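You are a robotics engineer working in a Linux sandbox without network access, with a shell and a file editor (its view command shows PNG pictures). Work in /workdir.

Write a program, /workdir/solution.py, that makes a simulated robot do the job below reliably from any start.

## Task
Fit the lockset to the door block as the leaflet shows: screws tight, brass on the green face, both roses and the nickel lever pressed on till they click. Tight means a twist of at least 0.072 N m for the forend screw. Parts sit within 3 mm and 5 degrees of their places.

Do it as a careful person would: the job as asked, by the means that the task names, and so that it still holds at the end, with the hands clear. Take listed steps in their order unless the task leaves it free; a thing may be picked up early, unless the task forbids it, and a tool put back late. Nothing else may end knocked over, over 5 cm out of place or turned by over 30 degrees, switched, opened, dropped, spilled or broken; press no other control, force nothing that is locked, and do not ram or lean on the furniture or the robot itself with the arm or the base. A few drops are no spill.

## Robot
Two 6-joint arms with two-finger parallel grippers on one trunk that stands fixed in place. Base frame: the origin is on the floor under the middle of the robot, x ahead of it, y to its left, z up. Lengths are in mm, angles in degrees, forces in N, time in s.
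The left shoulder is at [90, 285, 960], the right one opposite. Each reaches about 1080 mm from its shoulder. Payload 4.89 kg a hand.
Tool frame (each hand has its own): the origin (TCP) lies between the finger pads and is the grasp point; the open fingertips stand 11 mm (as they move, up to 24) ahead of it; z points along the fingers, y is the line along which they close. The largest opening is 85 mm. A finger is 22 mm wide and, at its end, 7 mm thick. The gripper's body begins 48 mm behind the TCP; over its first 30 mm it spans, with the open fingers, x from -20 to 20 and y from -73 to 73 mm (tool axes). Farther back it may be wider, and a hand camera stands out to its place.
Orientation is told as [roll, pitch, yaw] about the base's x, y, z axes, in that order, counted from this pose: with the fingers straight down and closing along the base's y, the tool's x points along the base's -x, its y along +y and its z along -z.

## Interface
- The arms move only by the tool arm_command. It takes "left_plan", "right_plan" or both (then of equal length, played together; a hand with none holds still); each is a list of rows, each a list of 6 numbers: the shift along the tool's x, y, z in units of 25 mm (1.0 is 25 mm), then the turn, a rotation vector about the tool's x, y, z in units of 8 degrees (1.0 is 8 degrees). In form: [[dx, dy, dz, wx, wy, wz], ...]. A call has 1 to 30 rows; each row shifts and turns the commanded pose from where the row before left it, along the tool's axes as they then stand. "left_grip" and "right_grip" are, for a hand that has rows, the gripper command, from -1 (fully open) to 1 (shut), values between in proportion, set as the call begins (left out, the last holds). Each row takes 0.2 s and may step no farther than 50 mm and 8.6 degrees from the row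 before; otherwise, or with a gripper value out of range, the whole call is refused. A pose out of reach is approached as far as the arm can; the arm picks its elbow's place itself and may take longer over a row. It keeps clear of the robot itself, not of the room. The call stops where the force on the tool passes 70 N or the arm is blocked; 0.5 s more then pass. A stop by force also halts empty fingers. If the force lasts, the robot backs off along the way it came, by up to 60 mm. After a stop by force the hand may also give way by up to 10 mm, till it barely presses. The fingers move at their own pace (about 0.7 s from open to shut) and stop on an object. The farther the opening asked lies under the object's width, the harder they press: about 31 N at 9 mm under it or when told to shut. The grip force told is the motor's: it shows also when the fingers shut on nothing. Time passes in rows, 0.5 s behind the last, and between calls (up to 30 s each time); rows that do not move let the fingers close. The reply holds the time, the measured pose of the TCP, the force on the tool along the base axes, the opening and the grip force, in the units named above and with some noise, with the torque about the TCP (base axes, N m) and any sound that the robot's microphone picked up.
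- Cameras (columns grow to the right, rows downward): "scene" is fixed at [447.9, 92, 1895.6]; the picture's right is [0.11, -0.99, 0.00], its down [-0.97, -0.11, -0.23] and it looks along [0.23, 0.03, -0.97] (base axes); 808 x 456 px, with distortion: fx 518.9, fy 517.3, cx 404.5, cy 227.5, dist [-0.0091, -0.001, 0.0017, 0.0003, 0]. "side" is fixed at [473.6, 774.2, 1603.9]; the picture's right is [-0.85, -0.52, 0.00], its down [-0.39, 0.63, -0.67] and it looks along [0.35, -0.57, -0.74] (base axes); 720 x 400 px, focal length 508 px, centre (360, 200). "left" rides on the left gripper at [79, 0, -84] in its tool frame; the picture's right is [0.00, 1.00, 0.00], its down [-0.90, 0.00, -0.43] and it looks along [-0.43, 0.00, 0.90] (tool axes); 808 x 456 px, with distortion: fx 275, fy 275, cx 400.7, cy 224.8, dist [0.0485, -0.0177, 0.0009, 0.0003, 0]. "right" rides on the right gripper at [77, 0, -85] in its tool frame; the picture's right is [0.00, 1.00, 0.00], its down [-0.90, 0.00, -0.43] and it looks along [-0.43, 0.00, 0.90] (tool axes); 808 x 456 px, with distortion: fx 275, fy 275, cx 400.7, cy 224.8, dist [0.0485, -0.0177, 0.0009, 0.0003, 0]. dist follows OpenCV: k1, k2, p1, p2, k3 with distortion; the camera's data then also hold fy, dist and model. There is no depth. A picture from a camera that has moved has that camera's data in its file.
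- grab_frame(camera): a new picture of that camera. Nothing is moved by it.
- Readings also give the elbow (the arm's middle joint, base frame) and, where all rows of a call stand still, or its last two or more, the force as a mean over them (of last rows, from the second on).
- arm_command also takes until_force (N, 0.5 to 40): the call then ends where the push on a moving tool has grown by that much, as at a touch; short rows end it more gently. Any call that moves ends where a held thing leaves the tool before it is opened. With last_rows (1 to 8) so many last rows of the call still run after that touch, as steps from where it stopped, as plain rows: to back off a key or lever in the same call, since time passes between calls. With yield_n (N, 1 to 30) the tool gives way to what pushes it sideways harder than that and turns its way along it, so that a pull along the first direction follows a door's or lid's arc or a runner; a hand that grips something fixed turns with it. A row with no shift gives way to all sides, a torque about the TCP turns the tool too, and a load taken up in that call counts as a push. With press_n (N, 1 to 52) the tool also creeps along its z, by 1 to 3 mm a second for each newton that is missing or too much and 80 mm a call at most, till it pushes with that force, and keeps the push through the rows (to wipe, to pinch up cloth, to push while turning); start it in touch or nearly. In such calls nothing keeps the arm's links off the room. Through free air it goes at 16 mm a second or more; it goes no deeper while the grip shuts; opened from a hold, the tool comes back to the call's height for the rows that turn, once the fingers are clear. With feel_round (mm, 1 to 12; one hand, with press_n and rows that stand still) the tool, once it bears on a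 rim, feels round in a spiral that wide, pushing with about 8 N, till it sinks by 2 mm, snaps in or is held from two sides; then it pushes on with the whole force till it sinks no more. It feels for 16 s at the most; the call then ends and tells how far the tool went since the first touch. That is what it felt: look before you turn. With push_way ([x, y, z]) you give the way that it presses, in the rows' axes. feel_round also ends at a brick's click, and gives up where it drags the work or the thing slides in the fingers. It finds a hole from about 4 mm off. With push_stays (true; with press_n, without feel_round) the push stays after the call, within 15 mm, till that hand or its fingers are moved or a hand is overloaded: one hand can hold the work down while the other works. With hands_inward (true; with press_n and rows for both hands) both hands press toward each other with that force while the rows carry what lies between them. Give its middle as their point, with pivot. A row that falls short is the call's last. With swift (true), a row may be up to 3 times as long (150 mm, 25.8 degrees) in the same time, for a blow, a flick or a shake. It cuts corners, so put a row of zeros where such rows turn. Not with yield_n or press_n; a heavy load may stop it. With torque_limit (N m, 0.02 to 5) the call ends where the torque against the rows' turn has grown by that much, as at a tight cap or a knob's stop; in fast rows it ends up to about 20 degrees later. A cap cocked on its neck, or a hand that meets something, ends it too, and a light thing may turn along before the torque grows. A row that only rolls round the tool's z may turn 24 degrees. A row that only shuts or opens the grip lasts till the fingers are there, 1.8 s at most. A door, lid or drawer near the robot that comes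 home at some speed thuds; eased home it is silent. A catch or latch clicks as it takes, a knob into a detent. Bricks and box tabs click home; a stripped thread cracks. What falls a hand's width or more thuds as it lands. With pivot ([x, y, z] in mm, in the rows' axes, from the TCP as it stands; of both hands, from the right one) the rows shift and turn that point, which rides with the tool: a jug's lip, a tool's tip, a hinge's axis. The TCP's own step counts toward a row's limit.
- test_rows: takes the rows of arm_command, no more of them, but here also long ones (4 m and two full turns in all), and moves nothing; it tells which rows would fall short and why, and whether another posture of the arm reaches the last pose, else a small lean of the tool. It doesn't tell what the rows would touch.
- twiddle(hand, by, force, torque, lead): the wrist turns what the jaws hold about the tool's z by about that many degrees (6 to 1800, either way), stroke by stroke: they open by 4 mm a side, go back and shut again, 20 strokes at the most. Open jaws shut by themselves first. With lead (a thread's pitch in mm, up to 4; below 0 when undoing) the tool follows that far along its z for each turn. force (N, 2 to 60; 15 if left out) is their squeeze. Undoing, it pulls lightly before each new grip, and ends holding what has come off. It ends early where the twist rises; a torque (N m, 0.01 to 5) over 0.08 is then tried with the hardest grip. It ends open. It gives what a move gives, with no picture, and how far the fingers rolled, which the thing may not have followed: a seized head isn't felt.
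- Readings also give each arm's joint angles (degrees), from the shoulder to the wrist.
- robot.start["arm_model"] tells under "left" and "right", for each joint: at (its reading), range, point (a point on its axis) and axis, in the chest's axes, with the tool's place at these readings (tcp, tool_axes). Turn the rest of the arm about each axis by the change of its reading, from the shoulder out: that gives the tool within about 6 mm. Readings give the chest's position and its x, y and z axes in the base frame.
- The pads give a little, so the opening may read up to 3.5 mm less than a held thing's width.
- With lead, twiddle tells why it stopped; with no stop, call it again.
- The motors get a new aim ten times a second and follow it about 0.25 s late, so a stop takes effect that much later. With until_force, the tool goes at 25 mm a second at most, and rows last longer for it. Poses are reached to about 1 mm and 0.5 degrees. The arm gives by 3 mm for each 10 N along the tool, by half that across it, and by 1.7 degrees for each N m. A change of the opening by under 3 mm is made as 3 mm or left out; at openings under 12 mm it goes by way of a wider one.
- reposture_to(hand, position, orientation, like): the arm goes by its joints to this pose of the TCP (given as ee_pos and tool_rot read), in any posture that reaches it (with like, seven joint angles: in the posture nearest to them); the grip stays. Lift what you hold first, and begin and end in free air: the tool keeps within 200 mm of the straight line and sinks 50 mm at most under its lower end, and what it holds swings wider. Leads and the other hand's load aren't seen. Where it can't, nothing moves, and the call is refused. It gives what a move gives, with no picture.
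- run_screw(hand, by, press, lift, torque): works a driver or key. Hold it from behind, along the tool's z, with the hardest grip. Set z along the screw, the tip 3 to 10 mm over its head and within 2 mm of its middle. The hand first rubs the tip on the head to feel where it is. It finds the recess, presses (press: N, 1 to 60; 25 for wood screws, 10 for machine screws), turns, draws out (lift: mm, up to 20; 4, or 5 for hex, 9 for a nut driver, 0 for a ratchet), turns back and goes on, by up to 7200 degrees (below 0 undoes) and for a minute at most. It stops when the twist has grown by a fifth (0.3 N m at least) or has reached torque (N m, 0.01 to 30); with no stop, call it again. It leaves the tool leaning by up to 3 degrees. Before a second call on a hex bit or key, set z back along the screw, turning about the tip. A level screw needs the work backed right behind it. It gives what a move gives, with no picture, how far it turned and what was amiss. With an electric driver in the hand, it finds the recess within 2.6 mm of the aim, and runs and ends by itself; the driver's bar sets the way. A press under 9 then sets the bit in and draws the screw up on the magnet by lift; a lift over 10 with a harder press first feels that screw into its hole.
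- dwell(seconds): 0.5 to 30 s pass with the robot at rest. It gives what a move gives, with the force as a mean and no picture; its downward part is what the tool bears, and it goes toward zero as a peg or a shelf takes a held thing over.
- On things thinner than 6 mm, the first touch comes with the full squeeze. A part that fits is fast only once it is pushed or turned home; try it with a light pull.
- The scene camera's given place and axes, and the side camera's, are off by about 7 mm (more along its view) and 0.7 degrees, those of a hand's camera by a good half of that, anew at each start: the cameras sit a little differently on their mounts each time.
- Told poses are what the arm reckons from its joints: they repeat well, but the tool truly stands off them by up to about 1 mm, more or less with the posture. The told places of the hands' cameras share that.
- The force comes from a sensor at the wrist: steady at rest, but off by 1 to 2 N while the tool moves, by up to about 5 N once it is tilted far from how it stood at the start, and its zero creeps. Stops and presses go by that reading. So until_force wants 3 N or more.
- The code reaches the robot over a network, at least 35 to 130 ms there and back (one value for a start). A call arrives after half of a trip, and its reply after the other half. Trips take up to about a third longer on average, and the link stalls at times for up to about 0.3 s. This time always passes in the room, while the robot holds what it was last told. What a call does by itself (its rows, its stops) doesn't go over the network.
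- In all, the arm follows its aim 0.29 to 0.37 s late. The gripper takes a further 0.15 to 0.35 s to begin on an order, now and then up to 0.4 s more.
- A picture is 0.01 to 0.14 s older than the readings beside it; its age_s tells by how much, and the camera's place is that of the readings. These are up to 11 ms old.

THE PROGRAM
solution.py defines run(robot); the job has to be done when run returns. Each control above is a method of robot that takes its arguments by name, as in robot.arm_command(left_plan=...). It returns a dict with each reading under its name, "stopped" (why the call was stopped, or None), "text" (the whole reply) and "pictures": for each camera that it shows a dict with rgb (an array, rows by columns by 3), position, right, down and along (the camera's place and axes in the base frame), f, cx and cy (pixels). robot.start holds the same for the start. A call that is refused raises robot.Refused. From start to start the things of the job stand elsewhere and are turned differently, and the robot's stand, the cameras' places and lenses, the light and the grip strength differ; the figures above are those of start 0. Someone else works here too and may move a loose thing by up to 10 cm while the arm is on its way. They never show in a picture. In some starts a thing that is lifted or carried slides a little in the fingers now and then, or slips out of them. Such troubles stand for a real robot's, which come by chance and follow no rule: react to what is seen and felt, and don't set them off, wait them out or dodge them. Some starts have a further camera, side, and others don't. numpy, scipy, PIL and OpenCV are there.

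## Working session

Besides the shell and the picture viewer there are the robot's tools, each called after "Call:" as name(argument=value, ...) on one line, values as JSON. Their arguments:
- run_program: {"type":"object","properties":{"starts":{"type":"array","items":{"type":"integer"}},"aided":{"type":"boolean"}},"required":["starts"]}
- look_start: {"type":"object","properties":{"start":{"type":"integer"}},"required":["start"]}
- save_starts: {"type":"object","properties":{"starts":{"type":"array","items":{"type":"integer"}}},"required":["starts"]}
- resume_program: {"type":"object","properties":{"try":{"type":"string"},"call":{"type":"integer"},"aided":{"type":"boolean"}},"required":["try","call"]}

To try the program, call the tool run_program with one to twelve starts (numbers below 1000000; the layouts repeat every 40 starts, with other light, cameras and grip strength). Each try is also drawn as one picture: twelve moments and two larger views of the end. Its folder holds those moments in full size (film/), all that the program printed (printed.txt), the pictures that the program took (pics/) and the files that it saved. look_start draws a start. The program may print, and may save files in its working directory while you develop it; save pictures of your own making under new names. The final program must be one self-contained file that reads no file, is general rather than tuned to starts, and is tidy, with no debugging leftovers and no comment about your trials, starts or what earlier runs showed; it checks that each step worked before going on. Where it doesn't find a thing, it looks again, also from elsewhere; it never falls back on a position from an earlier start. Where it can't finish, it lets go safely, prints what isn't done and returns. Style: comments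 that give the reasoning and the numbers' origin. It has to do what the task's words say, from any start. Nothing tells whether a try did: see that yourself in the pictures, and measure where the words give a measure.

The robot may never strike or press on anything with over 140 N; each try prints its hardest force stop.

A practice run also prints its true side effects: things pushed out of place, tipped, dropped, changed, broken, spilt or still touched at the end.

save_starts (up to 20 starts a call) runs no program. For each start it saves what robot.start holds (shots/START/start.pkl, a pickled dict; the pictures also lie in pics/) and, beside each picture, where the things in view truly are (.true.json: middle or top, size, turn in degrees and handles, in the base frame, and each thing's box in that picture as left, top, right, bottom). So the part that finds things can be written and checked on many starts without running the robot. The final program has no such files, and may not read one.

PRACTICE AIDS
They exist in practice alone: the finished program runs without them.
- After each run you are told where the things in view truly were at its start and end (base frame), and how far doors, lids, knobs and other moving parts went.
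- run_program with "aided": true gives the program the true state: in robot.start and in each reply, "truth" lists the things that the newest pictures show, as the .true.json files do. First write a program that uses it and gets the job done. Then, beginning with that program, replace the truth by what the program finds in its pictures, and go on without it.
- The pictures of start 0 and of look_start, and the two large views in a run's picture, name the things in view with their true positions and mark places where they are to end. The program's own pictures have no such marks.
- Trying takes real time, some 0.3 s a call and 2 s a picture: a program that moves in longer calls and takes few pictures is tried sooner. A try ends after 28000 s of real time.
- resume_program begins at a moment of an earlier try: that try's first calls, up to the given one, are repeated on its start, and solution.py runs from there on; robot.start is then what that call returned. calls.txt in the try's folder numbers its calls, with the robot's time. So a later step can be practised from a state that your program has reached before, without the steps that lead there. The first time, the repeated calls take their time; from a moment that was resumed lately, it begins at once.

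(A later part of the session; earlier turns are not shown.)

```bash
cd /workdir; cat src/p5_*.py
```

```text
# ---------------------------------------------------------------------------
# Choosing hands and grasps.  A pose's "ease" is the smaller of the degrees left
# to a joint's end and a like figure for the gap to the nearest obstacle.
# ---------------------------------------------------------------------------

EASY = 22.0       # more ease than this is no better
NO_WAY = -99.0
BACK = 40.0       # how far behind a grasp the straight approach begins
LIFT = 45.0       # how far a part is lifted straight up: the lock stands 32 mm deep in its block
AHEAD = 10.0      # how far before its stroke a part is brought to the door
OVER_TABLE = box((-130, 300), (-560, 560), (-DOOR_HEIGHT, 170))   # in the door's axes
PARKED = {hand: frame((430, side * 520, 1090), -Z, -X) for hand, side in zip(HANDS, (1, -1))}


def poses_at(places, turns):
    poses = np.tile(np.eye(4), (len(places), 1, 1))
    poses[:, :3, :3], poses[:, :3, 3] = turns.as_matrix(), places
    return poses


def yawed(degrees):
    return Rotation.from_rotvec(np.outer(degrees, Z), degrees=True)


def gaps(shape, poses, solids):
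    """How far a shape keeps from these solids at each of these poses."""
    balls = shape.balls[::1 + len(shape.balls) // 60]
    return (Solids(solids).distance(carry(poses, balls[:, :3])) - balls[:, 3]).min(-1)


class Cell(Arms):
    """The arms among the things on the table."""

    def __init__(self, robot):
        super().__init__(robot)
        self.parts, self.furniture = make_parts(), make_furniture()
        self.door = None
        self.backing = None       # the hand that is pressing on something, and must stay
        self.unknown = 275.0      # how high the things stand that have not been found yet
        self.rng = np.random.default_rng(1)

    def call(self, control, **arguments):
        """Any call may show that a hand has lost what it held: its fingers have then closed further."""
        reply = super().call(control, **arguments)
        for hand in HANDS:
            part = self.held(hand)
            if part and self.opening(hand) < (part.grasp.width - 4 if "left the tool" in str(reply["stopped"]) else 1.5):
                part.lose(self.where(part))
                raise Trouble(f"the {part.name} has slipped out of the {hand} hand")
        return reply

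    def held(self, hand):
        return next((part for part in self.parts + self.furniture if part.hand == hand), None)

    def busy(self, hand):
        return hand == self.backing or self.held(hand) is not None

    def where(self, part):
        return self.tool(part.hand) @ inv(part.grasp.pose) if part.hand else part.pose

    def things(self, but=None):
        """The solids of the door and of all that is known to be on the table or in a hand."""
        solids = [] if but is DOOR else DOOR.at(self.door @ shift(0, 0, -1))  # the forend lies sunk in it
        for part in self.parts + self.furniture:
            if part is not but and self.where(part) is not None and not (but is DOOR and part.fitted):
                solids += part.shape.at(self.where(part))
        return solids

    def solids(self, but=None):
        """Everything that stands still.  What is not fast to the door counts 1.5 mm larger all round."""
        solids = list(FIXED)
        if self.unknown:
            solids.append(box((450, 1600), (-1200, 1200), (TABLE, TABLE + self.unknown)))
        if self.door is not None:
            solids += DOOR.at(self.door) + [s.at(self.door) for s in WALL]
        for part in self.parts + self.furniture:
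            if part is not but and part.pose is not None:
                more = 0 if part.fitted else 1.5
                solids += [Solid(s.pose, s.size + 2 * more, s.corner + more) for s in part.shape.at(part.pose)]
        return solids

    def riding(self, hand, opening=None):
        """The balls of a hand and of what it holds, in the tool's axes."""
        balls, part = hand_balls(self.opening(hand) if opening is None else opening), self.held(hand)
        if part:
            own = part.shape.balls
            balls = np.r_[balls, np.c_[carry(inv(part.grasp.pose), own[:, :3]), own[:, 3]]]
        return balls

    def bulk(self, hand, tool=None):
        """The balls of a whole arm, in the base frame: as it stands, or with its tool at this pose."""
        centres, radii = arm_balls(hand, self.joints(hand) if tool is None else joints_for(hand, tool), self.riding(hand))
        return np.c_[centres[0], radii]

    def move(self, hand, tool, opening=None):
        """Take a hand to a pose by a free way; the other one makes room if it can and must."""
        goal, other = joints_for(hand, tool), OTHER[hand]
        if leeway(goal) < -2:
            raise NoWay(f"a pose is out of the {hand} arm's reach")
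        balls = self.riding(hand)
        if opening is not None:
            balls = np.r_[balls, hand_balls(opening)[:FINGER_BALLS + 12]]
        while True:
            space = Space(hand, balls, self.solids(), self.bulk(other))
            # A part is carried low, and well inside the table's edge, wherever there is such a way.
            limits = [OVER_TABLE.at(self.door), None] if self.held(hand) else [None]
            paths = (space.route(self.joints(hand), goal, over) for over in limits if space.clearance(goal)[0] > -4)
            path = next((path for path in paths if path is not None), None)
            if path is not None:
                break
            if self.busy(other) or self.parked(other) or tool is PARKED[hand]:
                raise NoWay(f"there is no free way for the {hand} hand")
            self.move(other, PARKED[other])
        stopped = self.follow(hand, path, opening)
        if stopped:
            raise Trouble(f"the {hand} hand was stopped on its way: {stopped}")

    def parked(self, hand):
        return apart(self.tool(hand), PARKED[hand])[0] < 30

    def park(self, hand):
        """Take a hand out of the way, if it is free to go."""
        if not self.parked(hand) and not self.busy(hand):
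            self.move(hand, PARKED[hand])

    def ease(self, hand, ways, opening, solids, other=None):
        """The ease of each of many ways; a way is a row of tool poses that are passed in turn."""
        joints = joints_for(hand, ways)
        ease = np.minimum(leeway(joints).min(1), EASY)
        ease[np.nan_to_num(np.abs(np.diff(joints, axis=1))).max((1, 2), initial=0) > 40] = NO_WAY
        space = Space(hand, hand_balls(opening), solids, other) if ease.max() > 0 else None
        for k in range(ways.shape[1]):
            left = np.flatnonzero(ease > 0)
            if len(left):
                gap = space.clearance(joints[left, k], grasping=True)
                ease[left] = np.minimum(ease[left], 6 + 2 * gap)
        return np.where(ease > 0, ease, NO_WAY)

    def pick_ease(self, hand, grasp, poses, solids):
        """The ease of taking a part in this grasp from each of these poses."""
        tools = poses @ grasp.pose
        ways = np.stack([tools @ shift(0, 0, -BACK), tools @ shift(0, 0, -BACK / 2), tools, shift(0, 0, LIFT) @ tools], 1)
        return self.ease(hand, ways, grasp.opening, solids)

    def homes(self, part):
        """The poses at which a part is equally at home; a screw may go in turned any way, as a rose may."""
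        return self.door @ part.home @ (ROSE if part.shape is SCREW else part.shape).twins

    def fit_ease(self, hand, part, grasp, solids):
        """The ease of putting a held part home, for each of its twin poses there."""
        homes = self.homes(part)
        tools = [homes @ shift(0, 0, out) @ grasp.pose for out in np.linspace(part.stroke + AHEAD, part.short + 3, 3)]
        ways = np.stack(tools + [tools[-1] @ shift(0, 0, -BACK)], 1)
        return self.ease(hand, ways, grasp.opening, solids)

    def meeting(self, part, hands, grasps, solids):
        """The best pose at which a part may pass from a giver to a taker, with its ease.

        It is sought low over the table and well inside its edge, in case the part should fall.
        """
        places = np.random.default_rng(1).uniform((-150, -450, -120), (150, 450, 170), (4000, 3))
        poses = self.door @ poses_at(places, Rotation.random(len(places), random_state=1)) @ shift(-part.shape.middle)
        risk = 0.03 * (places[:, 2] + 120) + 0.06 * np.maximum(-70 - places[:, 0], 0)
        ways = [np.stack([poses @ g.pose, poses @ g.pose @ shift(0, 0, -BACK)], 1) for g in grasps]
        ease = np.minimum(np.min([leeway(joints_for(hand, way)).min(1) for hand, way in zip(hands, ways)], 0), EASY)
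        best = [k for k in np.argsort(risk - ease)[:100] if ease[k] > 0]
        if not best:
            return NO_WAY, None
        ease = np.min([self.ease(hand, way[best], g.opening, solids) for hand, way, g in zip(hands, ways, grasps)], 0)
        ease[gaps(part.shape, poses[best], solids) < 30] = NO_WAY
        for k, its_ease in sorted(zip(best, ease), key=lambda pair: risk[pair[0]] - pair[1])[:8]:
            bulks = [arm_balls(hand, joints_for(hand, way[k]), hand_balls(g.opening)) for hand, way, g in zip(hands, ways, grasps)]
            links = len(LINK_RADII)
            between = min((cdist(a[0][0, :links], b[0][back]) - a[1][:links, None] - b[1]).min()
                          for a, b in (bulks, bulks[::-1]) for back in (0, 1))
            if its_ease > 0 and between > 8:
                return its_ease - risk[k] / 2, poses[k]
        return NO_WAY, None

    @staticmethod
    @functools.cache
    def agree(a, b):
        """Whether two hands can hold a part in these grasps at once, and come and go."""
        for me, it in ((a, b), (b, a)):
            still, moving = hand_balls(it.width), hand_balls(me.opening)
            for back in (0, BACK / 2, BACK):
                between = cdist(carry(me.pose @ shift(0, 0, -back), moving[:, :3]), carry(it.pose, still[:, :3]))
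                if (between - moving[:, 3:] - still[:, 3]).min() < 3:
                    return False
        return True

    def picks(self, part, pose, solids):
        """For each hand and grasp that can take a part lying at pose: the ease, and the best twin of that pose."""
        picks, poses = {}, pose @ part.shape.twins
        for hand, grasp in itertools.product(HANDS, part.grasps):
            ease = self.pick_ease(hand, grasp, poses, solids)
            if ease.max() > 0:
                picks[hand, grasp] = ease.max(), poses[ease.argmax()]
        return picks

    def chain(self, part, pose=None):
        """The best row of (hand, grasp, pose) steps that ends in a grasp fit to put the part home.

        The first step takes it from where it lies, or would lie at pose, or else tells how
        it is held; each further one is a handover.  Returns the chain's worth, and the chain.
        """
        solids, grasps = self.solids(but=part), list(part.grasps)
        if part.hand and pose is None:
            first = {(part.hand, part.grasp): (EASY, self.where(part))}
            grasps.append(part.grasp)
        else:
            first = self.picks(part, part.pose if pose is None else pose, solids)
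        last = {(hand, grasp): self.fit_ease(hand, part, grasp, solids).max()
                for hand in part.fitters for grasp in grasps if grasp.fits}
        last = {step: ease for step, ease in last.items() if ease > 0}

        # Each handover is a chance to drop the part, and costs about half of all the ease there is.
        chains = [((a,), min(first[a][0], last[a])) for a in first if a in last]
        if max([ease for _, ease in chains], default=0) < EASY / 2 and part.shape is not SCREW:
            for a, c in itertools.product(first, last):
                ease = min(first[a][0], last[c])
                if c[1] is part.grasp:
                    continue
                if a[0] != c[0]:
                    chains += [((a, c), ease)] * self.agree(a[1], c[1])
                else:
                    chains += [((a, (OTHER[a[0]], b), c), ease) for b in part.grasps
                               if self.agree(a[1], b) and self.agree(b, c[1])]

        def worth(steps, ease):
            return ease - 10 * (len(steps) - 1) - sum(grasp.cost for _, grasp in steps)

        best, met = (-math.inf, None), {}
        for steps, ease in sorted(chains, key=lambda chain: -worth(*chain)):
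            if worth(steps, ease) <= best[0] + 2 or (len(met) > 25 and best[1]) or len(met) > 150:
                break
            poses = [first[steps[0]][1]]
            for a, b in zip(steps, steps[1:]):
                if ease > 0 and (a, b) not in met:
                    met[a, b] = self.meeting(part, (a[0], b[0]), (a[1], b[1]), solids)
                if ease > 0:
                    ease = min(ease, met[a, b][0])
                    poses.append(met[a, b][1])
            if ease > 0 and worth(steps, ease) > best[0]:
                best = worth(steps, ease), [(*step, pose) for step, pose in zip(steps, poses)]
        return best

    def places(self, part):
        """Free poses on the table at which a held part can be laid down, the easiest first."""
        count, solids = 1500, self.solids(but=part)
        spots = self.rng.uniform((-130, -420, -DOOR_HEIGHT), (150, 420, -DOOR_HEIGHT), (count, 3))
        poses = (self.door @ poses_at(spots, yawed(self.rng.uniform(0, 360, count))) @ self.rng.choice(part.rests, count)
                 @ self.rng.choice(part.shape.twins, count))
        room = gaps(part.shape, poses, self.things(but=part))
        poses, room = poses[room > 30], room[room > 30]
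        # It may hang askew, so that the fingers meet the table first; it is then let go a little above it.
        ease = self.pick_ease(part.hand, part.grasp, shift(0, 0, 6) @ poses, solids)
        return [poses[k] for k in np.argsort(-ease - np.minimum(room, 100) / 10) if ease[k] > 0]

    def presses(self, part, hand):
        """The easiest way for a hand to press a fitted part toward the door with its fingertips.

        Returns the ease, the tool's pose as it touches, and the fingers' opening.
        """
        if part.shape is ROSE:
            height, opening, rolls = ROSE_HEIGHT, 22, np.arange(0, 360, 15)   # on both sides of the hole
        elif part.shape is LOCK:
            height, opening, rolls = 0, 0, (0, 180)                           # between the bolts
        else:
            height, opening = 27 if part.shape is CYLINDER else 55.4, 0       # on the knob, or across the handle
            rolls = 0, 20, 40, 140, 160, 180, 200, 220, 320, 340
        grasps = [pinch((0, 0, height), turn(Z, roll)[:3, 1], -Z, tilt, 0, opening)
                  for roll in rolls for tilt in (-70, -58, -45, -30, -15, 0, 15, 30, 45, 58, 70)]
        touches = self.door @ part.home @ np.array([grasp.pose for grasp in grasps])
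        ways = np.stack([shift(part.pose[:3, 2] * out) @ touches for out in (2, 20, 38)], 1)
        other = self.bulk(OTHER[hand]) if self.busy(OTHER[hand]) else None
        ease = self.ease(hand, ways, opening, self.solids(but=part), other)
        best = (ease - [2 * grasp.cost for grasp in grasps]).argmax()
        return ease[best], touches[best], opening

    def shove(self, part, goals, cost):
        """The best way to slide a thing over the table to one of these poses: hand, tool pose and goal."""
        solids, things = self.solids(but=part), self.things(but=part)
        # It need not keep farther from the others than it is now.
        least = min(gaps(part.shape, part.pose[None], things)[0] - 1.5, 6)
        free = [k for k in np.argsort(cost)[:600] if gaps(part.shape, line(part.pose, goals[k], 5), things).min() > least]
        free = free[:15] + free[15::1 + len(free) // 50]
        best = -math.inf, None
        for hand, grasp, twin in itertools.product(HANDS, part.grasps, part.shape.twins) if free else ():
            ease = self.pick_ease(hand, grasp, (part.pose @ twin)[None], solids)[0]
            if ease > 0:
                ease = np.minimum(ease, self.pick_ease(hand, grasp, goals[free] @ twin, solids))
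                worth = np.where(ease > 0, np.minimum(ease, 14) - grasp.cost - cost[free], -np.inf)
                if worth.max() > best[0]:
                    best = worth.max(), (hand, grasp, twin, goals[free[worth.argmax()]])
        if best[1] is None:
            raise NoWay(f"the {part.name} cannot be slid")
        return best[1]

    def sweep(self, part):
        """The solids that a part passes through on its way home."""
        return [s for out in np.arange(0, part.stroke + AHEAD + 8, 8) for s in part.shape.at(self.door @ part.home @ shift(0, 0, out))]

    def near(self, pose, most, count):
        """Many poses on the table round this one, and how far off each is: a degree counts as a millimetre."""
        steps = yawed(self.rng.uniform(0, 360, count)).apply(np.outer(self.rng.uniform(0, most, count), X))
        yaws = self.rng.uniform(-20, 20, count) * self.rng.uniform(0, 1, count)
        return shift(pose[:3, 3]) @ poses_at(steps, yawed(yaws)) @ shift(-pose[:3, 3]) @ pose, np.linalg.norm(steps, axis=1) + np.abs(yaws)
```

```bash
cd /workdir; cat src/p7_*.py
```

```text
# ---------------------------------------------------------------------------
# The job.
# ---------------------------------------------------------------------------

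# Where a part catches on a rim, the aim is tried again this far off, in case of a steady error.
NUDGES = [(0, 0), (0, 0), (0.7, 0), (-0.7, 0), (0, 0.7), (0, -0.7)]
SNAP_FORCE = 36.0    # the roses snap at about 20 N and the nickel lever at 27 N
HELD_FORCE = 24.0    # what a part can be pushed with before it slides between the pads
SCREW_TORQUE = 0.1   # well over the 0.072 N m asked for, and about what the pads can bring to bear
SCREW_LEAD = 0.7     # an M4 thread
SCREW_CLEAR = 22.0   # from a seated head, the fingertips are then clear of the bolts


class Fitter(Eyes):
    """The steps of the job.  Each raises Trouble if it did not work, and leaves things so that it can be tried again."""

    block_was = None   # where the slotted block stood before it was slid aside

    def close_on(self, hand, part, grasp):
        """From just behind a grasp, go in and shut the fingers; come back if that goes amiss."""
        start, tool = self.tool(hand), self.where(part) @ grasp.pose
        self.straight(hand, tool @ shift(0, 0, 10 - BACK))
        if part.shape is SCREW:
            # The pads must reach within a millimetre of the table, so they feel for it.
            self.settle(hand, tool @ shift(0, 0, -8), until_force=6)
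            if self.straight(hand, shift(0, 0, -3) @ tool, 2, until_force=4):
                self.straight(hand, shift(0, 0, 0.5) @ self.tool(hand))
        else:
            self.straight(hand, tool, 5, until_force=7, still=2)
        if apart(self.tool(hand), tool)[0] < 3.5:
            least = 1.5 if part.shape is SCREW and not grasp.fits else grasp.width - 3.5
            if least < self.grip(hand, 0) < grasp.width + 2.5:
                return
            self.grip(hand, grasp.opening)
        self.straight(hand, start)
        raise Trouble(f"the {hand} hand got no proper hold of the {part.name}")

    def let_go(self, hand, grasp):
        self.grip(hand, grasp.opening)
        self.straight(hand, self.tool(hand) @ shift(0, 0, -BACK))

    def take(self, part, hand, grasp, pose):
        """Take hold of a lying thing.  Returns False if the last look shows it moved, so that a new plan is needed."""
        self.park(OTHER[hand])
        self.move(hand, pose @ grasp.pose @ shift(0, 0, -BACK), grasp.opening)
        part.pose, pictures = pose, [self.snap(hand)]
        self.review(pictures, but=part)
        seen = self.refit(part, pictures)
        if seen.share < FAINTLY:
            part.lose(pose)
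            return False
        part.pose = seen.pose
        distance, angle = apart(pose @ grasp.pose, seen.pose @ grasp.pose)
        if distance > 5 or angle > 8:
            return False
        try:
            self.close_on(hand, part, grasp)
        except Trouble:
            part.lose(pose)
            raise
        part.pose, part.hand, part.grasp = None, hand, grasp
        return True

    def put(self, part, pose):
        """Lower a held thing to the table at this pose, and let go of it."""
        hand, grasp = part.hand, part.grasp
        self.straight(hand, shift(0, 0, -3) @ pose @ grasp.pose, 4, until_force=4)
        part.pose, part.hand = shift(*(self.where(part) - pose)[:2, 3], 0) @ pose, None
        self.let_go(hand, grasp)

    def lay_down(self, part, regrasp=True):
        """Lay a held part on a free spot; for a regrasp, on one from which it can be taken well."""
        poses = self.places(part)[:12]
        if regrasp:
            poses.sort(key=lambda pose: -self.chain(part, pose)[0])
        self.park(OTHER[part.hand])
        for pose in poses:
            try:
                self.move(part.hand, shift(0, 0, LIFT / 2) @ pose @ part.grasp.pose)
            except NoWay:
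                continue
            return self.put(part, pose)
        raise Trouble(f"there is no place to lay the {part.name} down")

    def hand_over(self, part, taker, grasp, pose):
        giver = part.hand
        self.move(giver, pose @ part.grasp.pose)
        self.gauge(part, [self.snap(giver)])
        if self.agree(part.grasp, grasp):
            self.move(taker, self.where(part) @ grasp.pose @ shift(0, 0, -BACK), grasp.opening)
            self.gauge(part, [self.snap(giver), self.snap(taker)])
            self.close_on(taker, part, grasp)
            given, part.hand, part.grasp = part.grasp, taker, grasp
            self.let_go(giver, given)

    def fetch(self, part):
        """Get a part into a hand, so held that it can be put home."""
        for _ in range(12):
            if self.where(part) is None:
                self.find(part)
            if part.fitted:
                return
            chain = self.chain(part)[1]
            if not part.hand:
                if self.take(part, *(chain[0] if chain else self.any_pick(part))):
                    self.straight(part.hand, shift(0, 0, LIFT) @ self.tool(part.hand), 12)
            elif not chain:
                self.lay_down(part)
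            elif len(chain) > 1:
                self.hand_over(part, *chain[1])
            else:
                return
        raise Trouble(f"the {part.name} could not be taken in a way that lets it be fitted")

    def any_pick(self, part):
        """The best way to take a part at all, to lay it down where there is more room."""
        picks = self.picks(part, part.pose, self.solids(but=part))
        if not picks:
            part.lose(part.pose)
            raise Trouble(f"no hand can get at the {part.name}")
        hand, grasp = max(picks, key=lambda pick: min(picks[pick][0], 14) - pick[1].cost)
        return hand, grasp, picks[hand, grasp][1]

    def present(self, part):
        """Bring a held part before its hole.  Returns the twin of its home that the arm gets to best."""
        ease = self.fit_ease(part.hand, part, part.grasp, self.solids(but=part))
        if ease.max() <= 0:
            raise NoWay(f"the {part.name} is not so held that it can be put home")
        homes = self.homes(part)
        home = homes[np.argmax(ease - [apart(home, self.where(part))[1] / 20 for home in homes])]
        self.move(part.hand, home @ shift(0, 0, part.stroke + AHEAD) @ part.grasp.pose)
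        return home

    def aim(self, part):
        """Measure a held part against the door, seen from both hands.  Returns its home as its own arm reckons it."""
        hand, balls = part.hand, part.shape.balls
        lead = balls[balls[:, 2] - balls[:, 3] < (balls[:, 2] - balls[:, 3]).min() + 3, :3]
        points = np.r_[lead[::1 + len(lead) // 12], balls[::1 + len(balls) // 6, :3]]
        home = self.present(part)
        for _ in range(3):
            # One camera cannot tell how far away a thing is, so the other hand's looks from the side.
            thought = self.where(part)
            sight = unit(carry(thought, points).mean(0) - (self.tool(hand) @ self.lenses[hand])[:3, 3])
            try:
                pictures = [self.look([OTHER[hand]], carry(thought, points), 150, -0.3 * Z,
                                      across=[1.2 * sight, 0.9 * home[:3, 2]], but=part)]
            except NoWay:
                pictures = []
            pictures.append(self.snap(hand))
            correction = [self.register(picture, part) for picture in pictures][-1]
            if not self.gauge(part, pictures, correction):
                raise Trouble(f"the {part.name} cannot be made out in the hand")
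            distance, angle = apart(thought, self.where(part))
            self.park(OTHER[hand])
            home = self.present(part)
            if distance < 4 and angle < 4:
                break
        return inv(correction) @ home

    def push(self, part, home, force):
        """Push a held part along its way home, with this force at most.  Returns how far from home it stays."""
        # The arm gives by 0.3 mm a newton.  A screw only has to stand in its hole: it sinks on by itself.
        end = part.short if part.shape is SCREW else -1 - 0.3 * force
        way = carry(inv(home), self.where(part)[:3, 3])[2] - end
        self.straight(part.hand, shift(-way * home[:3, 2]) @ self.tool(part.hand), 4, until_force=force)
        return carry(inv(home), self.where(part)[:3, 3])[2]

    def insert(self, part):
        """Put a held part into its hole, and let go of it there."""
        hand, snaps, screw = part.hand, self.snaps, part.shape is SCREW
        enough = part.short + (5 if screw else 2)
        for nudge in NUDGES:
            self.stop_backing()
            home = self.aim(part) @ shift(*nudge, 0)
            self.back(part)
            tip = inv(part.grasp.pose) @ shift(0, 0, -24) if screw else None
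            self.settle(hand, home @ shift(0, 0, part.stroke) @ part.grasp.pose, tip, until_force=6)
            out = self.push(part, home, 4 if screw else 8)
            # A screw would only tip over between the pads; the others can feel their way in.
            for _ in range(0 if screw else 3):
                if out > enough:
                    self.press(hand, -home[:3, 2], 12, 4, feel_round=3)
                    before, out = out, self.push(part, home, 8)
                    if out > before - 1.5:
                        break
            if out < enough:
                break
            self.straight(hand, shift(home[:3, 2] * (part.stroke + AHEAD - out)) @ self.tool(hand), 10)
        else:
            raise Trouble(f"the {part.name} does not go in")
        if not screw:
            self.push(part, home, HELD_FORCE if part.short else 14)
            part.fast |= self.snaps > snaps
        part.pose, part.hand, part.fitted = self.door @ part.home @ shift(0, 0, 0 if part.fast else part.short), None, True
        self.let_go(hand, part.grasp)

    def press_on(self, part, hand, force, **options):
        """Press a fitted part toward the door with the fingertips."""
        ease, touch, opening = self.presses(part, hand)
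        if ease <= 0:
            raise NoWay(f"the {hand} hand cannot get at the {part.name} to press it")
        home = self.door @ part.home
        out = home[:3, 2]
        self.move(hand, shift(part.pose[:3, 3] - home[:3, 3] + 18 * out) @ touch, opening)
        self.straight(hand, shift(-4 * out) @ touch, 3, until_force=7)
        self.press(hand, -out, force, **options)

    def draw_back(self, hand, part):
        # A press leaves the commanded pose up to 18 mm deeper than the tool, so the first move falls short.
        away = shift(22 * part.pose[:3, 2]) @ self.tool(hand)
        for _ in range(2):
            self.straight(hand, away)

    def back(self, part):
        """The brass lever sits loose, and must be held against the nickel lever's push."""
        if part.shape is NICKEL_LEVER and not self.backing:
            hand = OTHER[part.fitters[0]]
            self.press_on(self.parts[6], hand, SNAP_FORCE + 4, push_stays=True)
            self.backing = hand

    def stop_backing(self):
        hand, self.backing = self.backing, None
        if hand:
            self.draw_back(hand, self.parts[6])

    def press_home(self, part):
        """Press a fitted part home, and listen for its snap."""
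        self.back(part)
        hand = max(part.fitters, key=lambda hand: self.presses(part, hand)[0])
        self.park(OTHER[hand])
        snaps = self.snaps
        self.press_on(part, hand, SNAP_FORCE if part.short else 15)
        part.fast |= self.snaps > snaps
        self.draw_back(hand, part)

    def over_screw(self, screw):
        """The hand that can turn a screw, its tool's pose with the shut fingertips on the seated head, and its lean.

        At the end of its reach, the hand has to lean by a few degrees.
        """
        head = (self.door @ screw.home)[:3, 3]
        for lean in np.arange(0, 8, 0.5):
            ways = []
            for hand in HANDS:
                outward = unit((head - ARM_BASE * (1, -1 if hand == "left" else 1, 1)) * (X + Y))
                tip = shift(head) @ turn(np.cross(outward, Z), lean) @ frame(0 * Z, -Z, -self.door[:3, 0])
                tool = tip @ shift(0, 0, -fingertip(0))
                ways.append((leeway(joints_for(hand, tool @ shift(0, 0, -SCREW_CLEAR))), hand, tool))
            ease, hand, tool = max(ways, key=lambda way: way[0])
            if ease > 3:
                return hand, tool, lean
        raise NoWay(f"the {screw.name} is out of reach")

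    def feel_screw(self, screw):
        """Bring a hand over a screw's hole.  Returns the hand, the tool's pose at the seat, and its lean."""
        hand, seat, lean = self.over_screw(screw)
        self.park(OTHER[hand])
        self.move(hand, seat @ shift(0, 0, -SCREW_CLEAR), 30)
        return hand, inv(self.register(self.snap(hand), screw)) @ seat, lean

    def feel_head(self, hand, seat):
        """How high a screw's head stands over its seat, as the shut fingertips feel it: -4 on the bare forend."""
        self.move(hand, seat @ shift(0, 0, -SCREW_CLEAR), 0)
        self.settle(hand, seat @ shift(0, 0, -12), until_force=5)
        self.straight(hand, seat @ shift(0, 0, 4), 2, until_force=4)
        out = -carry(inv(seat), self.tool(hand)[:3, 3])[2]
        self.straight(hand, seat @ shift(0, 0, -out - 2), opening=18)
        return out

    def tighten(self, screw):
        """Turn a screw in with the fingertips until its head is down and the twist has risen, twice running."""
        hand, seat, lean = self.feel_screw(screw)
        # The pads take the head, 4 mm high, as deep as leaves their corners, 17 mm out, clear of the forend.
        depth = 3.0 - 17 * math.sin(math.radians(lean)) - fingertip(8.8) + fingertip(0)
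        twists = 0
        for _ in range(9):
            out = self.feel_head(hand, seat)
            if out < -2:
                break
            self.settle(hand, seat @ shift(0, 0, depth - max(out, 0)), until_force=5)
            stopped = self.call("twiddle", hand=hand, by=120 if twists else 900, force=45 if twists else 15,
                                torque=SCREW_TORQUE, lead=SCREW_LEAD)["stopped"]
            twists = twists + 1 if "twist" in str(stopped) else 0
            if twists > 1 and out < 1.3:
                screw.pose, screw.fast = self.door @ screw.home, True
                break
            self.straight(hand, self.tool(hand) @ shift(0, 0, -10))
        self.straight(hand, self.tool(hand) @ shift(0, 0, -SCREW_CLEAR))
        if out < -2:
            screw.lose(screw.pose)
        if not screw.fast:
            raise Trouble(f"the {screw.name} " + ("does not get tight" if screw.fitted else "is not in its hole"))

    def fasten(self, part):
        """Get a part that sits in the door home and fast, and see that it is."""
        out, most = 0, 2.3 if part in self.parts[6:] else 1.5   # the levers have 1.5 mm of play between them
        for tries in range(4):
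            if out > most or not part.fast:
                self.press_home(part)
            self.stop_backing()
            out = self.inspect(part)
            if out is None:
                part.lose(part.pose)
                raise Trouble(f"the {part.name} has not stayed in the door")
            # What is home and does not snap under three full presses has snapped before.
            part.fast |= tries > 1 and out < most - 0.5
            if part.fast and out < most:
                return
        raise Trouble(f"the {part.name} does not go home")

    def locate(self, thing):
        if thing.pose is not None:
            seen = self.refit(thing, [self.look_at(thing, thing.pose)])
            thing.pose = seen.pose
            if seen.share < LIKELY:
                thing.lose(seen.pose)
        if thing.pose is None:
            self.find(thing)

    def slide(self, thing, goals, cost):
        """Slide a thing over the table to one of these poses, barely lifted."""
        hand, grasp, twin, goal = self.shove(thing, goals, cost / 5)
        if self.take(thing, hand, grasp, thing.pose @ twin):
            self.straight(hand, shift(0, 0, 1.5) @ self.tool(hand))
            self.straight(hand, shift(0, 0, 1.5) @ goal @ twin @ grasp.pose, 6, until_force=15)
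            self.put(thing, shift(0, 0, -1.5) @ self.where(thing))
        self.locate(thing)

    def clear_way(self, part):
        """The brass lever's handle hangs down as it goes in, and the empty block may stand in its way."""
        block, sweep = self.furniture[2], self.sweep(part)
        if part.shape is not BRASS_LEVER or part.hand:
            return
        self.locate(block)
        for _ in range(5):
            if gaps(block.shape, block.pose[None], sweep)[0] > 3:
                return
            self.block_was = block.pose if self.block_was is None else self.block_was
            goals, cost = self.near(block.pose, 160, 3000)
            free = gaps(block.shape, goals, sweep) > 7
            self.slide(block, goals[free], cost[free])
        raise Trouble(f"the {block.name} stays in the {part.name}'s way")

    def put_back(self):
        """Slide the block back, unless it is well within the 5 cm and 30 degrees allowed."""
        block = self.furniture[2]
        for _ in range(4 * (self.block_was is not None)):
            self.locate(block)
            offs = [apart(block.pose, was) for was in self.block_was @ block.shape.twins]
            twin = np.argmin([angle for _, angle in offs])
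            if offs[twin][0] < 40 and offs[twin][1] < 20:
                return
            self.slide(block, *self.near(self.block_was @ block.shape.twins[twin], 36, 600))

    def pair_screws(self):
        """The screws are alike: give each the hole that it is taken to more easily."""
        screws = self.parts[1:3]
        if all(screw.pose is not None and not screw.fitted for screw in screws):
            worths = []
            for _ in range(2):
                worths.append(sum(max(self.chain(screw)[0], -20) for screw in screws))
                screws[0].pose, screws[1].pose = screws[1].pose, screws[0].pose
            if worths[1] > worths[0]:
                screws[0].pose, screws[1].pose = screws[1].pose, screws[0].pose

    def fit_part(self, part):
        if part is self.parts[1]:
            self.pair_screws()
        if not part.fitted:
            self.clear_way(part)
            self.fetch(part)
        if not part.fitted:
            self.insert(part)
        if part.shape is not SCREW:
            self.fasten(part)
        elif not part.fast:
            self.tighten(part)

    def persist(self, step, *arguments, tries=6):
        """Try a step until it works.  Returns whether it did."""
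        for _ in range(tries):
            try:
                self.stop_backing()
                step(*arguments)
                return True
            except Trouble as trouble:
                print(f"Trouble: {trouble}.")
        return False

    def clear_hands(self):
        for hand in HANDS:
            if self.held(hand):
                self.lay_down(self.held(hand), regrasp=False)
        for hand in HANDS:
            self.park(hand)

    def work(self):
        """Do the job.  Returns the names of the parts that are not done."""
        to_do = list(self.parts)
        if self.persist(self.survey, tries=2):
            # The green face is the left one, so the left hand backs the brass lever.
            self.parts[7].fitters = ("right",)
            while to_do and self.persist(self.fit_part, to_do[0]):
                to_do.pop(0)
            self.persist(self.clear_hands, tries=3)
            self.persist(self.put_back, tries=3)
        self.persist(self.clear_hands, tries=3)
        return [part.name for part in to_do]


def run(robot):
    left = Fitter(robot).work()
    print("Not done: " + ", ".join(left) + "." if left else "The lockset is fitted.")
```

```bash
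cd /workdir; cat src/dev.py; cat res.sh lg tmp/ed.py tmp/case.py tmp/pl.py tmp/v.py; cat be.sh
```

```text
# ---- DEV ----
import pickle,time,traceback
np.set_printoptions(precision=1,suppress=True,linewidth=250)
CEN={'brass lever':(45.5,0,-15.5),'nickel lever':(45.5,0,27.75),'thumbturn cylinder':(0,0,-9),'mortise lock':(0,0,-30.3),'forend screw':(0,0,-12),'brass rose':(0,0,5),'nickel rose':(0,0,5),'leaflet':(96,0,0),'slotted block':(0,0,22),'drilled block':(0,0,9)}
GRIP=[]; LOG=open('log.txt','w'); DEPTH=[0]; B=[None]
def log(*a): print(f"{B[0].calls:4d} {B[0].now['time']:6.0f}",' '*DEPTH[0]+' '.join(str(x) for x in a),file=LOG,flush=True)
def short(x):
    if isinstance(x,Part): return x.name
    if isinstance(x,np.ndarray) and x.shape==(4,4): return str(x[:3,3])
    if isinstance(x,Grasp): return f'G(w{x.width:.0f} z{x.pose[:3,2].round(2).tolist()} f{int(x.fits)})'
    if isinstance(x,Fit): return f'Fit({x.pose[:3,3]} {x.share:.2f} n{x.count})'
    if isinstance(x,(float,np.floating)): return f'{x:.1f}'
    if isinstance(x,Picture): return f'pic{x.n}{x.hand[0]}'
    if isinstance(x,(list,tuple)): return '['+' '.join(short(y) for y in x[:4])+']'
    if isinstance(x,np.ndarray) and x.size>6: return 'arr'
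    return str(x)
_fit=fit; FITS=[]
def fit(shape,pose,pictures,spread,others=(),axes=None):
    f=_fit(shape,pose,pictures,spread,others,axes); FITS.append((f,pose,shape,pictures,spread,list(others),axes)); del FITS[:-20]; return f
class Dev(Fitter):
    calls=0; npic=0
    def __init__(s,robot):
        B[0]=s; s.truths={}; s.shots=[]; s.cases=[]; super().__init__(robot)
    def call(s,control,**a):
        s.calls+=1
        try: r=super().call(control,**a)
        except Trouble as e:
            h=a.get('hand') or ('left' if 'left_plan' in a else 'right'); log('!! SLIP?',h,s.tool(h)[:3,3],'door',carry(inv(s.door),s.tool(h)[:3,3]),s.now.get('stopped'),s.now.get('heard'),[l[:40] for l in s.now['text'].split('\n') if 'row' in l],len(a.get(h+'_plan',[]))); raise
        finally:
            for t in s.now.get('truth',[]) if control=='grab_frame' else []:
                L=s.truths.setdefault(t['name'],[])
                if t['name']!='forend screw': L.clear()
                L[:]=[t]+[u for u in L if np.linalg.norm(np.subtract(t['centre'],u['centre']))>3]
        if control!='grab_frame':
            keys=('time','left_','right_','chest','left j','right j','pictures','truth')
            ex=' | '.join(l for l in r['text'].split('\n') if not l.startswith(keys))
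            ex=ex.replace('the force on the tool changed by as much as was asked; the commanded pose now lies on the row\'s line, as far along as the tool got','TOUCH')
            h=a.get('hand') or ('left' if 'left_plan' in a else 'right')
            GRIP.append(r[h+'_grip_force'])
            if ex.strip() or 'press_n' in a: log('*',h[0],s.tool(h)[:3,3],'F',r[h+'_contact_force'],'T',r[h+'_ft_torque'][2],'op',s.opening(h),ex[:330])
        return r
    def snap(s,h):
        p=super().snap(h); p.n=s.npic; s.npic+=1
        shot=dict(s.now['pictures'][h]); shot['rgb']=cv2.imencode('.png',shot['rgb'])[1]
        s.shots.append((h,shot,[(x.pose,x.size,x.corner) for x in p.robot_solids])); return p
    def err(s,part,pose):
        n='forend screw' if part.shape is SCREW else part.name
        if pose is None or n not in CEN or not s.truths.get(n): return ''
        c=carry(pose,CEN[n]); return 'E'+str(min((c-t['centre'] for t in s.truths[n]),key=np.linalg.norm))
    def state(s):
        return dict(door=s.door,mounts=s.mounts,lenses=s.lenses,glare=s.glare,unknown=s.unknown,block_was=s.block_was,parts=[(p.pose,p.fitted,p.fast,p.lost_at) for p in s.parts+s.furniture])
    def dump(s): pickle.dump(dict(shots=s.shots,cases=s.cases,state=s.state(),truths=s.truths),open('dump.pkl','wb'))
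def wrap(name):
    f=getattr(Fitter,name)
    def g(s,*a,**k):
        part=next((x for x in a if isinstance(x,Part)),None); quiet=name in ('gauge','register','refit','push','over_screw','chain','seek','grip')
        if name=='fit_part' and not any(s.held(h) for h in HANDS): pickle.dump(s.state(),open(f'state{s.calls}.pkl','wb'))
        if not quiet: log('>',name,*[short(x) for x in a])
        DEPTH[0]+=1
        try: r=f(s,*a,**k)
        except Trouble as e: log('!',name,e); raise
        finally: DEPTH[0]-=1
        if name in ('gauge','register','refit','inspect'):
            F,pose,shape,pics,spread,others,axes=FITS[-1] if FITS else (None,)*7
            if F is not None: s.cases.append(dict(kind=name,part=part.name,pose=pose,fit=F.pose,share=F.share,pics=[(p.n,p.pose) for p in pics],spread=spread,axes=axes,others=[(x.pose,x.size,x.corner) for x in others],shape=([(x.pose,x.size,x.corner) for x in shape.solids],[(x.pose,x.size,x.corner) for x in shape.marks])))
            c=f'c{len(s.cases)-1}'
            if name=='refit': log('refit',part.name,c,short(a[1]),short(r),s.err(part,r.pose))
            elif name=='register': log('reg',c,short(a[0]),f'{F.share:.2f} n{F.count}',step_of(inv(axes)@r@axes))
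            elif name=='gauge': log('gauge',c,short(a[1]),f'{F.share:.2f} n{F.count} step',step_of(inv(pose)@F.pose),'rel',step_of(inv(min(s.homes(part),key=lambda H:apart(H,F.pose)[1]))@F.pose),s.err(part,F.pose))
            else: log('inspect',c,short(r),f'{F.share:.2f} n{F.count}',s.err(part,part.pose),[t['centre'] for t in s.truths.get(part.name,[])])
        elif name=='seek': log('seek',part.name,len(a[1]),short(part.pose),s.err(part,part.pose))
        elif name=='chain': log('chain',short(r[0]),''.join(x[0][0] for x in r[1] or []))
        elif quiet: log(name,*[short(x) for x in a],'=',short(r))
        return r
    setattr(Dev,name,g)
_settle=Fitter.settle
def settle(s,h,pose,point=None,**o):
    r=_settle(s,h,pose,point,**o); log('settle',step_of(inv(pose@(np.eye(4) if point is None else point))@s.tool(h)@(np.eye(4) if point is None else point)),r); return r
Dev.settle=settle
for n in 'survey seek find refit register gauge inspect take put lay_down hand_over aim push insert press_on press_home over_screw tighten fasten slide clear_way put_back fit_part chain grip'.split(): wrap(n)
_cand=candidates
def candidates(shape,*a,**k):
    r=_cand(shape,*a,**k); log('cand',[f'{f.share:.2f}@{carry(f.pose,shape.middle)[:2].round()}' for f in r[:4]]); return r
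STATE=None; CALL0=0
def run(robot):
    b=Dev(robot) if STATE is None else None; t=time.process_time()
    try:
        if STATE is not None:
            st=pickle.loads(STATE); robot.start.setdefault('pictures',{}); b=Dev(robot); b.calls+=CALL0
            for p,v in zip(b.parts+b.furniture,st.pop('parts')): p.pose,p.fitted,p.fast,p.lost_at=v
            b.__dict__.update(st); b.survey=lambda:None; fp=b.fit_part; done=[p for p in b.parts if p.fitted and p.fast]
            b.fit_part=lambda p: None if p in done else fp(p)
        left=b.work(); print('LEFT',left,'time',b.now['time'],'calls',b.calls,'pics',b.npic,'cpu',round(time.process_time()-t))
        if b.truths:
            b.call('grab_frame',camera='scene'); bad=[]
            for p in b.parts:
                e=b.err(p,b.door@p.home); v=np.array([float(x) for x in e[2:-1].split()]) if e else np.ones(3)*99
                if np.linalg.norm(v)>2.9: bad.append(p.name+e)
            print('OFF',bad,'grip',max(GRIP,default=0))
    except Exception: print(traceback.format_exc())
    b.dump()
#!/bin/sh
# res.sh RUN CALL : build solution.py that resumes at that state
cd /workdir; sh be.sh dev.py
python - "$1" "$2" <<'P'
import sys,glob
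b=open(glob.glob(f'/workdir/runs/{sys.argv[1]}*/state{sys.argv[2]}.pkl')[0],'rb').read()
s=open('/workdir/solution.py').read().replace('STATE=None; CALL0=0',f'STATE={b!r}; CALL0={sys.argv[2]}')
open('/workdir/solution.py','w').write(s)
P
#!/bin/sh
# lg RUN_startK [from] [to] : log without the routine lines
awk -v a=${2:-0} -v b=${3:-99999} '$1>=a && $1<=b' /workdir/runs/$1/log.txt | grep -v -E ' (cand|settle|reg |grip |> clear_way|> aim|> fasten|> inspect|> press_home)' | sed -E 's/ +/ /g; s/stopped in row [0-9]+ \((left|right) hand\): //; s/forend //; s/\[ /[/g' | cut -c1-${W:-170}
import re,os
os.chdir('/workdir/src')
def sub(f,a,b,n=1):
    s=open(f).read(); assert s.count(a)>=1,(f,a); open(f,'w').write(s.replace(a,b) if n==0 else s.replace(a,b,n))
def body(f,name,new):
    s=open(f).read(); m=re.search(r'^    def '+name+r'\(.*?(?=^    def |^    @|^\S|\Z)',s,re.S|re.M); assert m,name
    tail=re.search(r'\n*\Z',m.group(0)).group(0)
    open(f,'w').write(s[:m.start()]+(new.strip('\n')+tail if new else '')+s[m.end():])
P0,P1,P2,P3,P4,P5,P6,P7='p0_math.py p1_arm.py p2_parts.py p3_vision.py p4_motion.py p5_plan.py p6_eyes.py p7_job.py'.split()
from v import *
def load(run):
    d=pickle.load(open(glob.glob(f'/workdir/runs/{run}*/dump.pkl')[0],'rb')); return d
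def pic(d,n,pose=None):
    h,shot,sol=d['shots'][n]; shot=dict(shot); shot['rgb']=cv2.imdecode(shot['rgb'],1)
    p=Picture(h,shot,[Solid(*x) for x in sol]); p.pose=p.told@d['state']['mounts'][h]
    if pose is not None: C=pose@inv(p.pose); p.pose=pose; p.robot_solids=[s.at(C) for s in p.robot_solids]
    return p
def case(d,k):
    c=d['cases'][k]; return c,Shape([Solid(*x) for x in c['shape'][0]],[Solid(*x) for x in c['shape'][1]]),[pic(d,n,P) for n,P in c['pics']],[Solid(*x) for x in c['others']]
if __name__=='__main__':
    d=load(sys.argv[1]); ims=[]
    for a in sys.argv[2:]:
        if a[0]=='p': ims.append(cv2.resize(bgr(pic(d,int(a[1:]))),(640,360))); continue
        c,sh,ps,ot=case(d,int(a))
        for p,(n,_) in zip(ps,c['pics']): ims.append(draw(p,[(sh,c['fit'],RED)],ot,size=(400,360),margin=25,tag=f"c{a} p{n} {c['share']:.2f}"))
    grid(ims,min(len(ims),4 if ims[0].shape[1]==400 else 2))
from v import *
import v
for f in ('p4_motion','p5_plan'): exec(compile(open(f'/workdir/src/{f}.py').read(),f'/workdir/src/{f}.py','exec'))
from t4 import lever_pose
LAY=pickle.load(open('layouts.pkl','rb'))
class R_:
    def __init__(s,k): s.start=pickle.load(open(f'/workdir/shots/{k}/start.pkl','rb'))
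def setup(k):
    D,T=LAY[k]
    b=Cell(R_(k)); b.door=D; b.unknown=0; at=lambda t,z,dy=0: shift(*t['centre'][:2],z)@turn(Z,t['yaw']+dy)
    P=b.parts; F=b.furniture
    P[0].pose=at(T['mortise lock'][0],810.8,90); F[2].pose=at(T['mortise lock'][0],720,90)
    for p,t in zip(P[1:3],T['forend screw']): p.pose=at(t,720,SY)@p.rests[0]@shift(0,0,12); p.pose[2,3]=720+p.rests[0][2,3]
    P[3].pose=at(T['nickel rose'][0],720); P[5].pose=at(T['brass rose'][0],720); P[4].pose=at(T['thumbturn cylinder'][0],766,90)
    for p,br in ((P[6],1),(P[7],0)): t=T[p.name][0]; p.pose=lever_pose(t['centre'],t['yaw'],br)
    F[0].pose=at(T['leaflet'][0],720,90)@shift(-96,0,0) if 'leaflet' in T else D@shift(245,250,-180)
    t=T.get('electric cross screwdriver',[None])[0]
    if t: F[1].pose=at(t,720,180)@shift(-42,0,0)
    F[3].pose=at(T['drilled block'][0],720) if 'drilled block' in T else D@shift(-90,-180,-180)@turn(Z,90)
    return b
SY=0
if __name__=='__main__':
  for k in [int(a) for a in sys.argv[1:]]:
    b=setup(k); out=f'{k}:'; t0=time.time(); blk=b.furniture[2]
    for i,p in enumerate(b.parts):
        if i==6:
            old=blk.pose; goals,cost=b.near(old,160,3000); ok=gaps(blk.shape,goals,b.sweep(p))>6
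            if gaps(blk.shape,old[None],b.sweep(p))[0]<4:
                try: h,g,tw,goal=b.shove(blk,goals[ok],cost[ok]/5); out+=f' [blk {h[0]} {apart(old,goal)[0]:.0f},{apart(old,goal)[1]:.0f}]'; blk.pose=goal
                except NoWay: out+=' [blk NOWAY]'
        if i==7: p.fitters=('right',)
        w,ch=b.chain(p)
        out+=f" {i}"+(''.join(s[0][0] for s in ch)+f'{w:.0f}' if ch else f"NONE({len(b.picks(p,p.pose,b.solids(p)))})")
        p.pose=b.homes(p)[0]; p.fitted=True
        if i in (3,5): out+=f"p{max(b.presses(p,h)[0] for h in HANDS):.0f}"
        if i==6 and apart(old,blk.pose)[0]>40:
            goals,cost=b.near(old,38,600)
            try: h,g,tw,goal=b.shove(blk,goals,cost/5); out+=f' [back {h[0]} {apart(old,goal)[0]:.0f}]'; blk.pose=goal
            except NoWay: out+=' [back NOWAY]'
    out+=f" P{b.presses(b.parts[6],'left')[0]:.0f},{b.presses(b.parts[7],'right')[0]:.0f}"
    print(out,f'{time.time()-t0:.0f}s',flush=True)
import glob,pickle,time,sys,json
for f in ('p0_math','p1_arm','p2_parts','p3_vision'):
    exec(compile(open(f'/workdir/src/{f}.py').read(),f'/workdir/src/{f}.py','exec'))
import os
if os.path.exists("/workdir/tmp/a.png"): os.remove("/workdir/tmp/a.png")
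np.set_printoptions(precision=2,suppress=True,linewidth=200)
def tool_of(r,h):
    pose = shift(r[h + "_ee_pos"]); pose[:3, :3] = Rotation.from_euler("xyz", r[h + "_tool_rot"], degrees=True).as_matrix() @ TOOL_DOWN; return pose
S0=pickle.load(open('/workdir/shots/0/start.pkl','rb'))
MOUNT0={h:inv(tool_of(S0,h))@frame(S0['pictures'][h]['position'],S0['pictures'][h]['along'],S0['pictures'][h]['right']) for h in HANDS}
CAL0={h:pose_of(np.r_[c[3:],c[:3]]) for h,c in pickle.load(open('/workdir/tmp/cal0.pkl','rb')).items()}
def old(n,opening=85):
    a,b=n.split('/'); r=pickle.load(open(f'/workdir/runs/{a}_start0/{b}.pkl','rb'))
    h,shot=list(r['pictures'].items())[0]
    p=Picture(h,shot,[]); p.tool=p.told@inv(MOUNT0[h]); p.robot_solids=[s.at(p.tool) for s in hand_solids(opening)]; p.pose=p.told@CAL0[h]; p.truth=r.get('truth'); return p
def survey(k):
    out,truth=pickle.load(open(glob.glob(f'/workdir/runs/02[78]_start{k}/survey.pkl')[0],'rb'))
    ps=[]
    for h,shot,T,oj in out:
        sol=arm_solids(h,joints_for(h,T),T,85)+arm_solids(OTHER[h],oj,forward(OTHER[h],oj)[1][0],85)
        ps.append(Picture(h,shot,sol))
    return ps,truth
def bgr(p): return np.uint8(np.clip(cv2.cvtColor(p.lab,cv2.COLOR_Lab2BGR)*255,0,255))
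def draw(p,things,others=(),scale=3,size=None,margin=15,tag=''):
    """things: [(thing,pose,colour)]"""
    eye=p.pose[:3,3]; allp=[]
    for t,pose,c in things:
        pts=p.lines(t,pose,list(others))[0]; k=slice(None)
        allp.append((p.project(pts[k])[0],c))
    a=np.concatenate([x for x,c in allp])
    if len(a)==0: a=np.array([[0,0],p.size])
    lo=np.maximum(a.min(0)-margin,0).astype(int); hi=np.minimum(a.max(0)+margin,p.size).astype(int)
    if size: scale=min(size[0]/(hi-lo)[0],size[1]/(hi-lo)[1])
    im=cv2.warpAffine(bgr(p),np.float32([[scale,0,-lo[0]*scale],[0,scale,-lo[1]*scale]]),size or tuple(((hi-lo)*scale).astype(int)),flags=cv2.INTER_CUBIC)
    for x,c in allp:
        for u in (x-lo)*scale: cv2.circle(im,tuple(np.int32(u*8)),8,c,-1,cv2.LINE_AA,3)
    cv2.putText(im,tag,(3,14),0,0.5,(255,0,255),1)
    return im
def grid(ims,cols,out='/workdir/tmp/a.png'):
    H=max(i.shape[0] for i in ims);W=max(i.shape[1] for i in ims)
    ims=[cv2.copyMakeBorder(i,0,H-i.shape[0],0,W-i.shape[1],0) for i in ims]
    while len(ims)%cols: ims.append(ims[0]*0)
    cv2.imwrite(out,np.vstack([np.hstack(ims[i:i+cols]) for i in range(0,len(ims),cols)]))
RED,GREEN,BLUE=(0,0,255),(0,255,0),(255,0,0)

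class T_:
    def __init__(s,solids,marks=()): s.solids=solids; s.marks=list(marks)
def refine(make,par,groups,rounds=3,rng=1.5,spread=(.5,.5,.5,.2,.2,.2),others=()):
    """groups: [[pose,pictures]]"""
    par=dict(par)
    def sc(q,blur):
        t=make(**q); v=np.concatenate([Edges(t,P,ps,list(others),P,np.ones(6),5).nearness(np.zeros(6),blur)[0].max(1) for P,ps in groups]); return v.mean()
    for r in range(rounds):
        for g in groups: g[0]=fit(make(**par),g[0],g[1],spread,others).pose
        for k in par:
            c=np.linspace(-1,1,7)*rng/2**r; v=np.array([sc({**par,k:par[k]+d},0.9) for d in c]); i=v.argmax()
            w=np.clip(v-(v.max()-0.4*(v.max()-v.min()+1e-9)),0,None); par[k]=round(float(par[k]+(w*c).sum()/w.sum()),2)
        print(round(sc(par,0.9),3),par)
    return par
CEN={'brass lever':(45.5,0,-15.5),'nickel lever':(45.5,0,27.75),'thumbturn cylinder':(0,0,-9),'mortise lock':(0,0,-30.3),'forend screw':(0,0,-12),'brass rose':(0,0,5),'nickel rose':(0,0,5),'leaflet':(96,0,0)}
def survey2(f):
    out,truth,D,m=pickle.load(open(f,'rb')); ps=[]
    for h,shot,sol in out:
        p=Picture(h,shot,[Solid(*x) for x in sol]); p.pose=p.told@m[h]; ps.append(p)
    return ps,truth,D
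def anysurvey(k):
    f=sorted(glob.glob(f'/workdir/runs/*_start{k}/survey2.pkl'))
    if f: return survey2(f[-1])
    ps,truth=survey(k); D,m=pickle.load(open('/workdir/tmp/cal28.pkl','rb'))[k]
    for p in ps: p.pose=p.told@m[p.hand]
    return ps,truth,D
cd /workdir/src; cat p?_*.py $1 > ../solution.py
```

```bash
cd /workdir; sh be.sh dev.py; cd tmp; (python pl.py $(seq 0 39) > pl_all.txt 2>&1 &) ; sleep 5; echo started
```

```text
started
```

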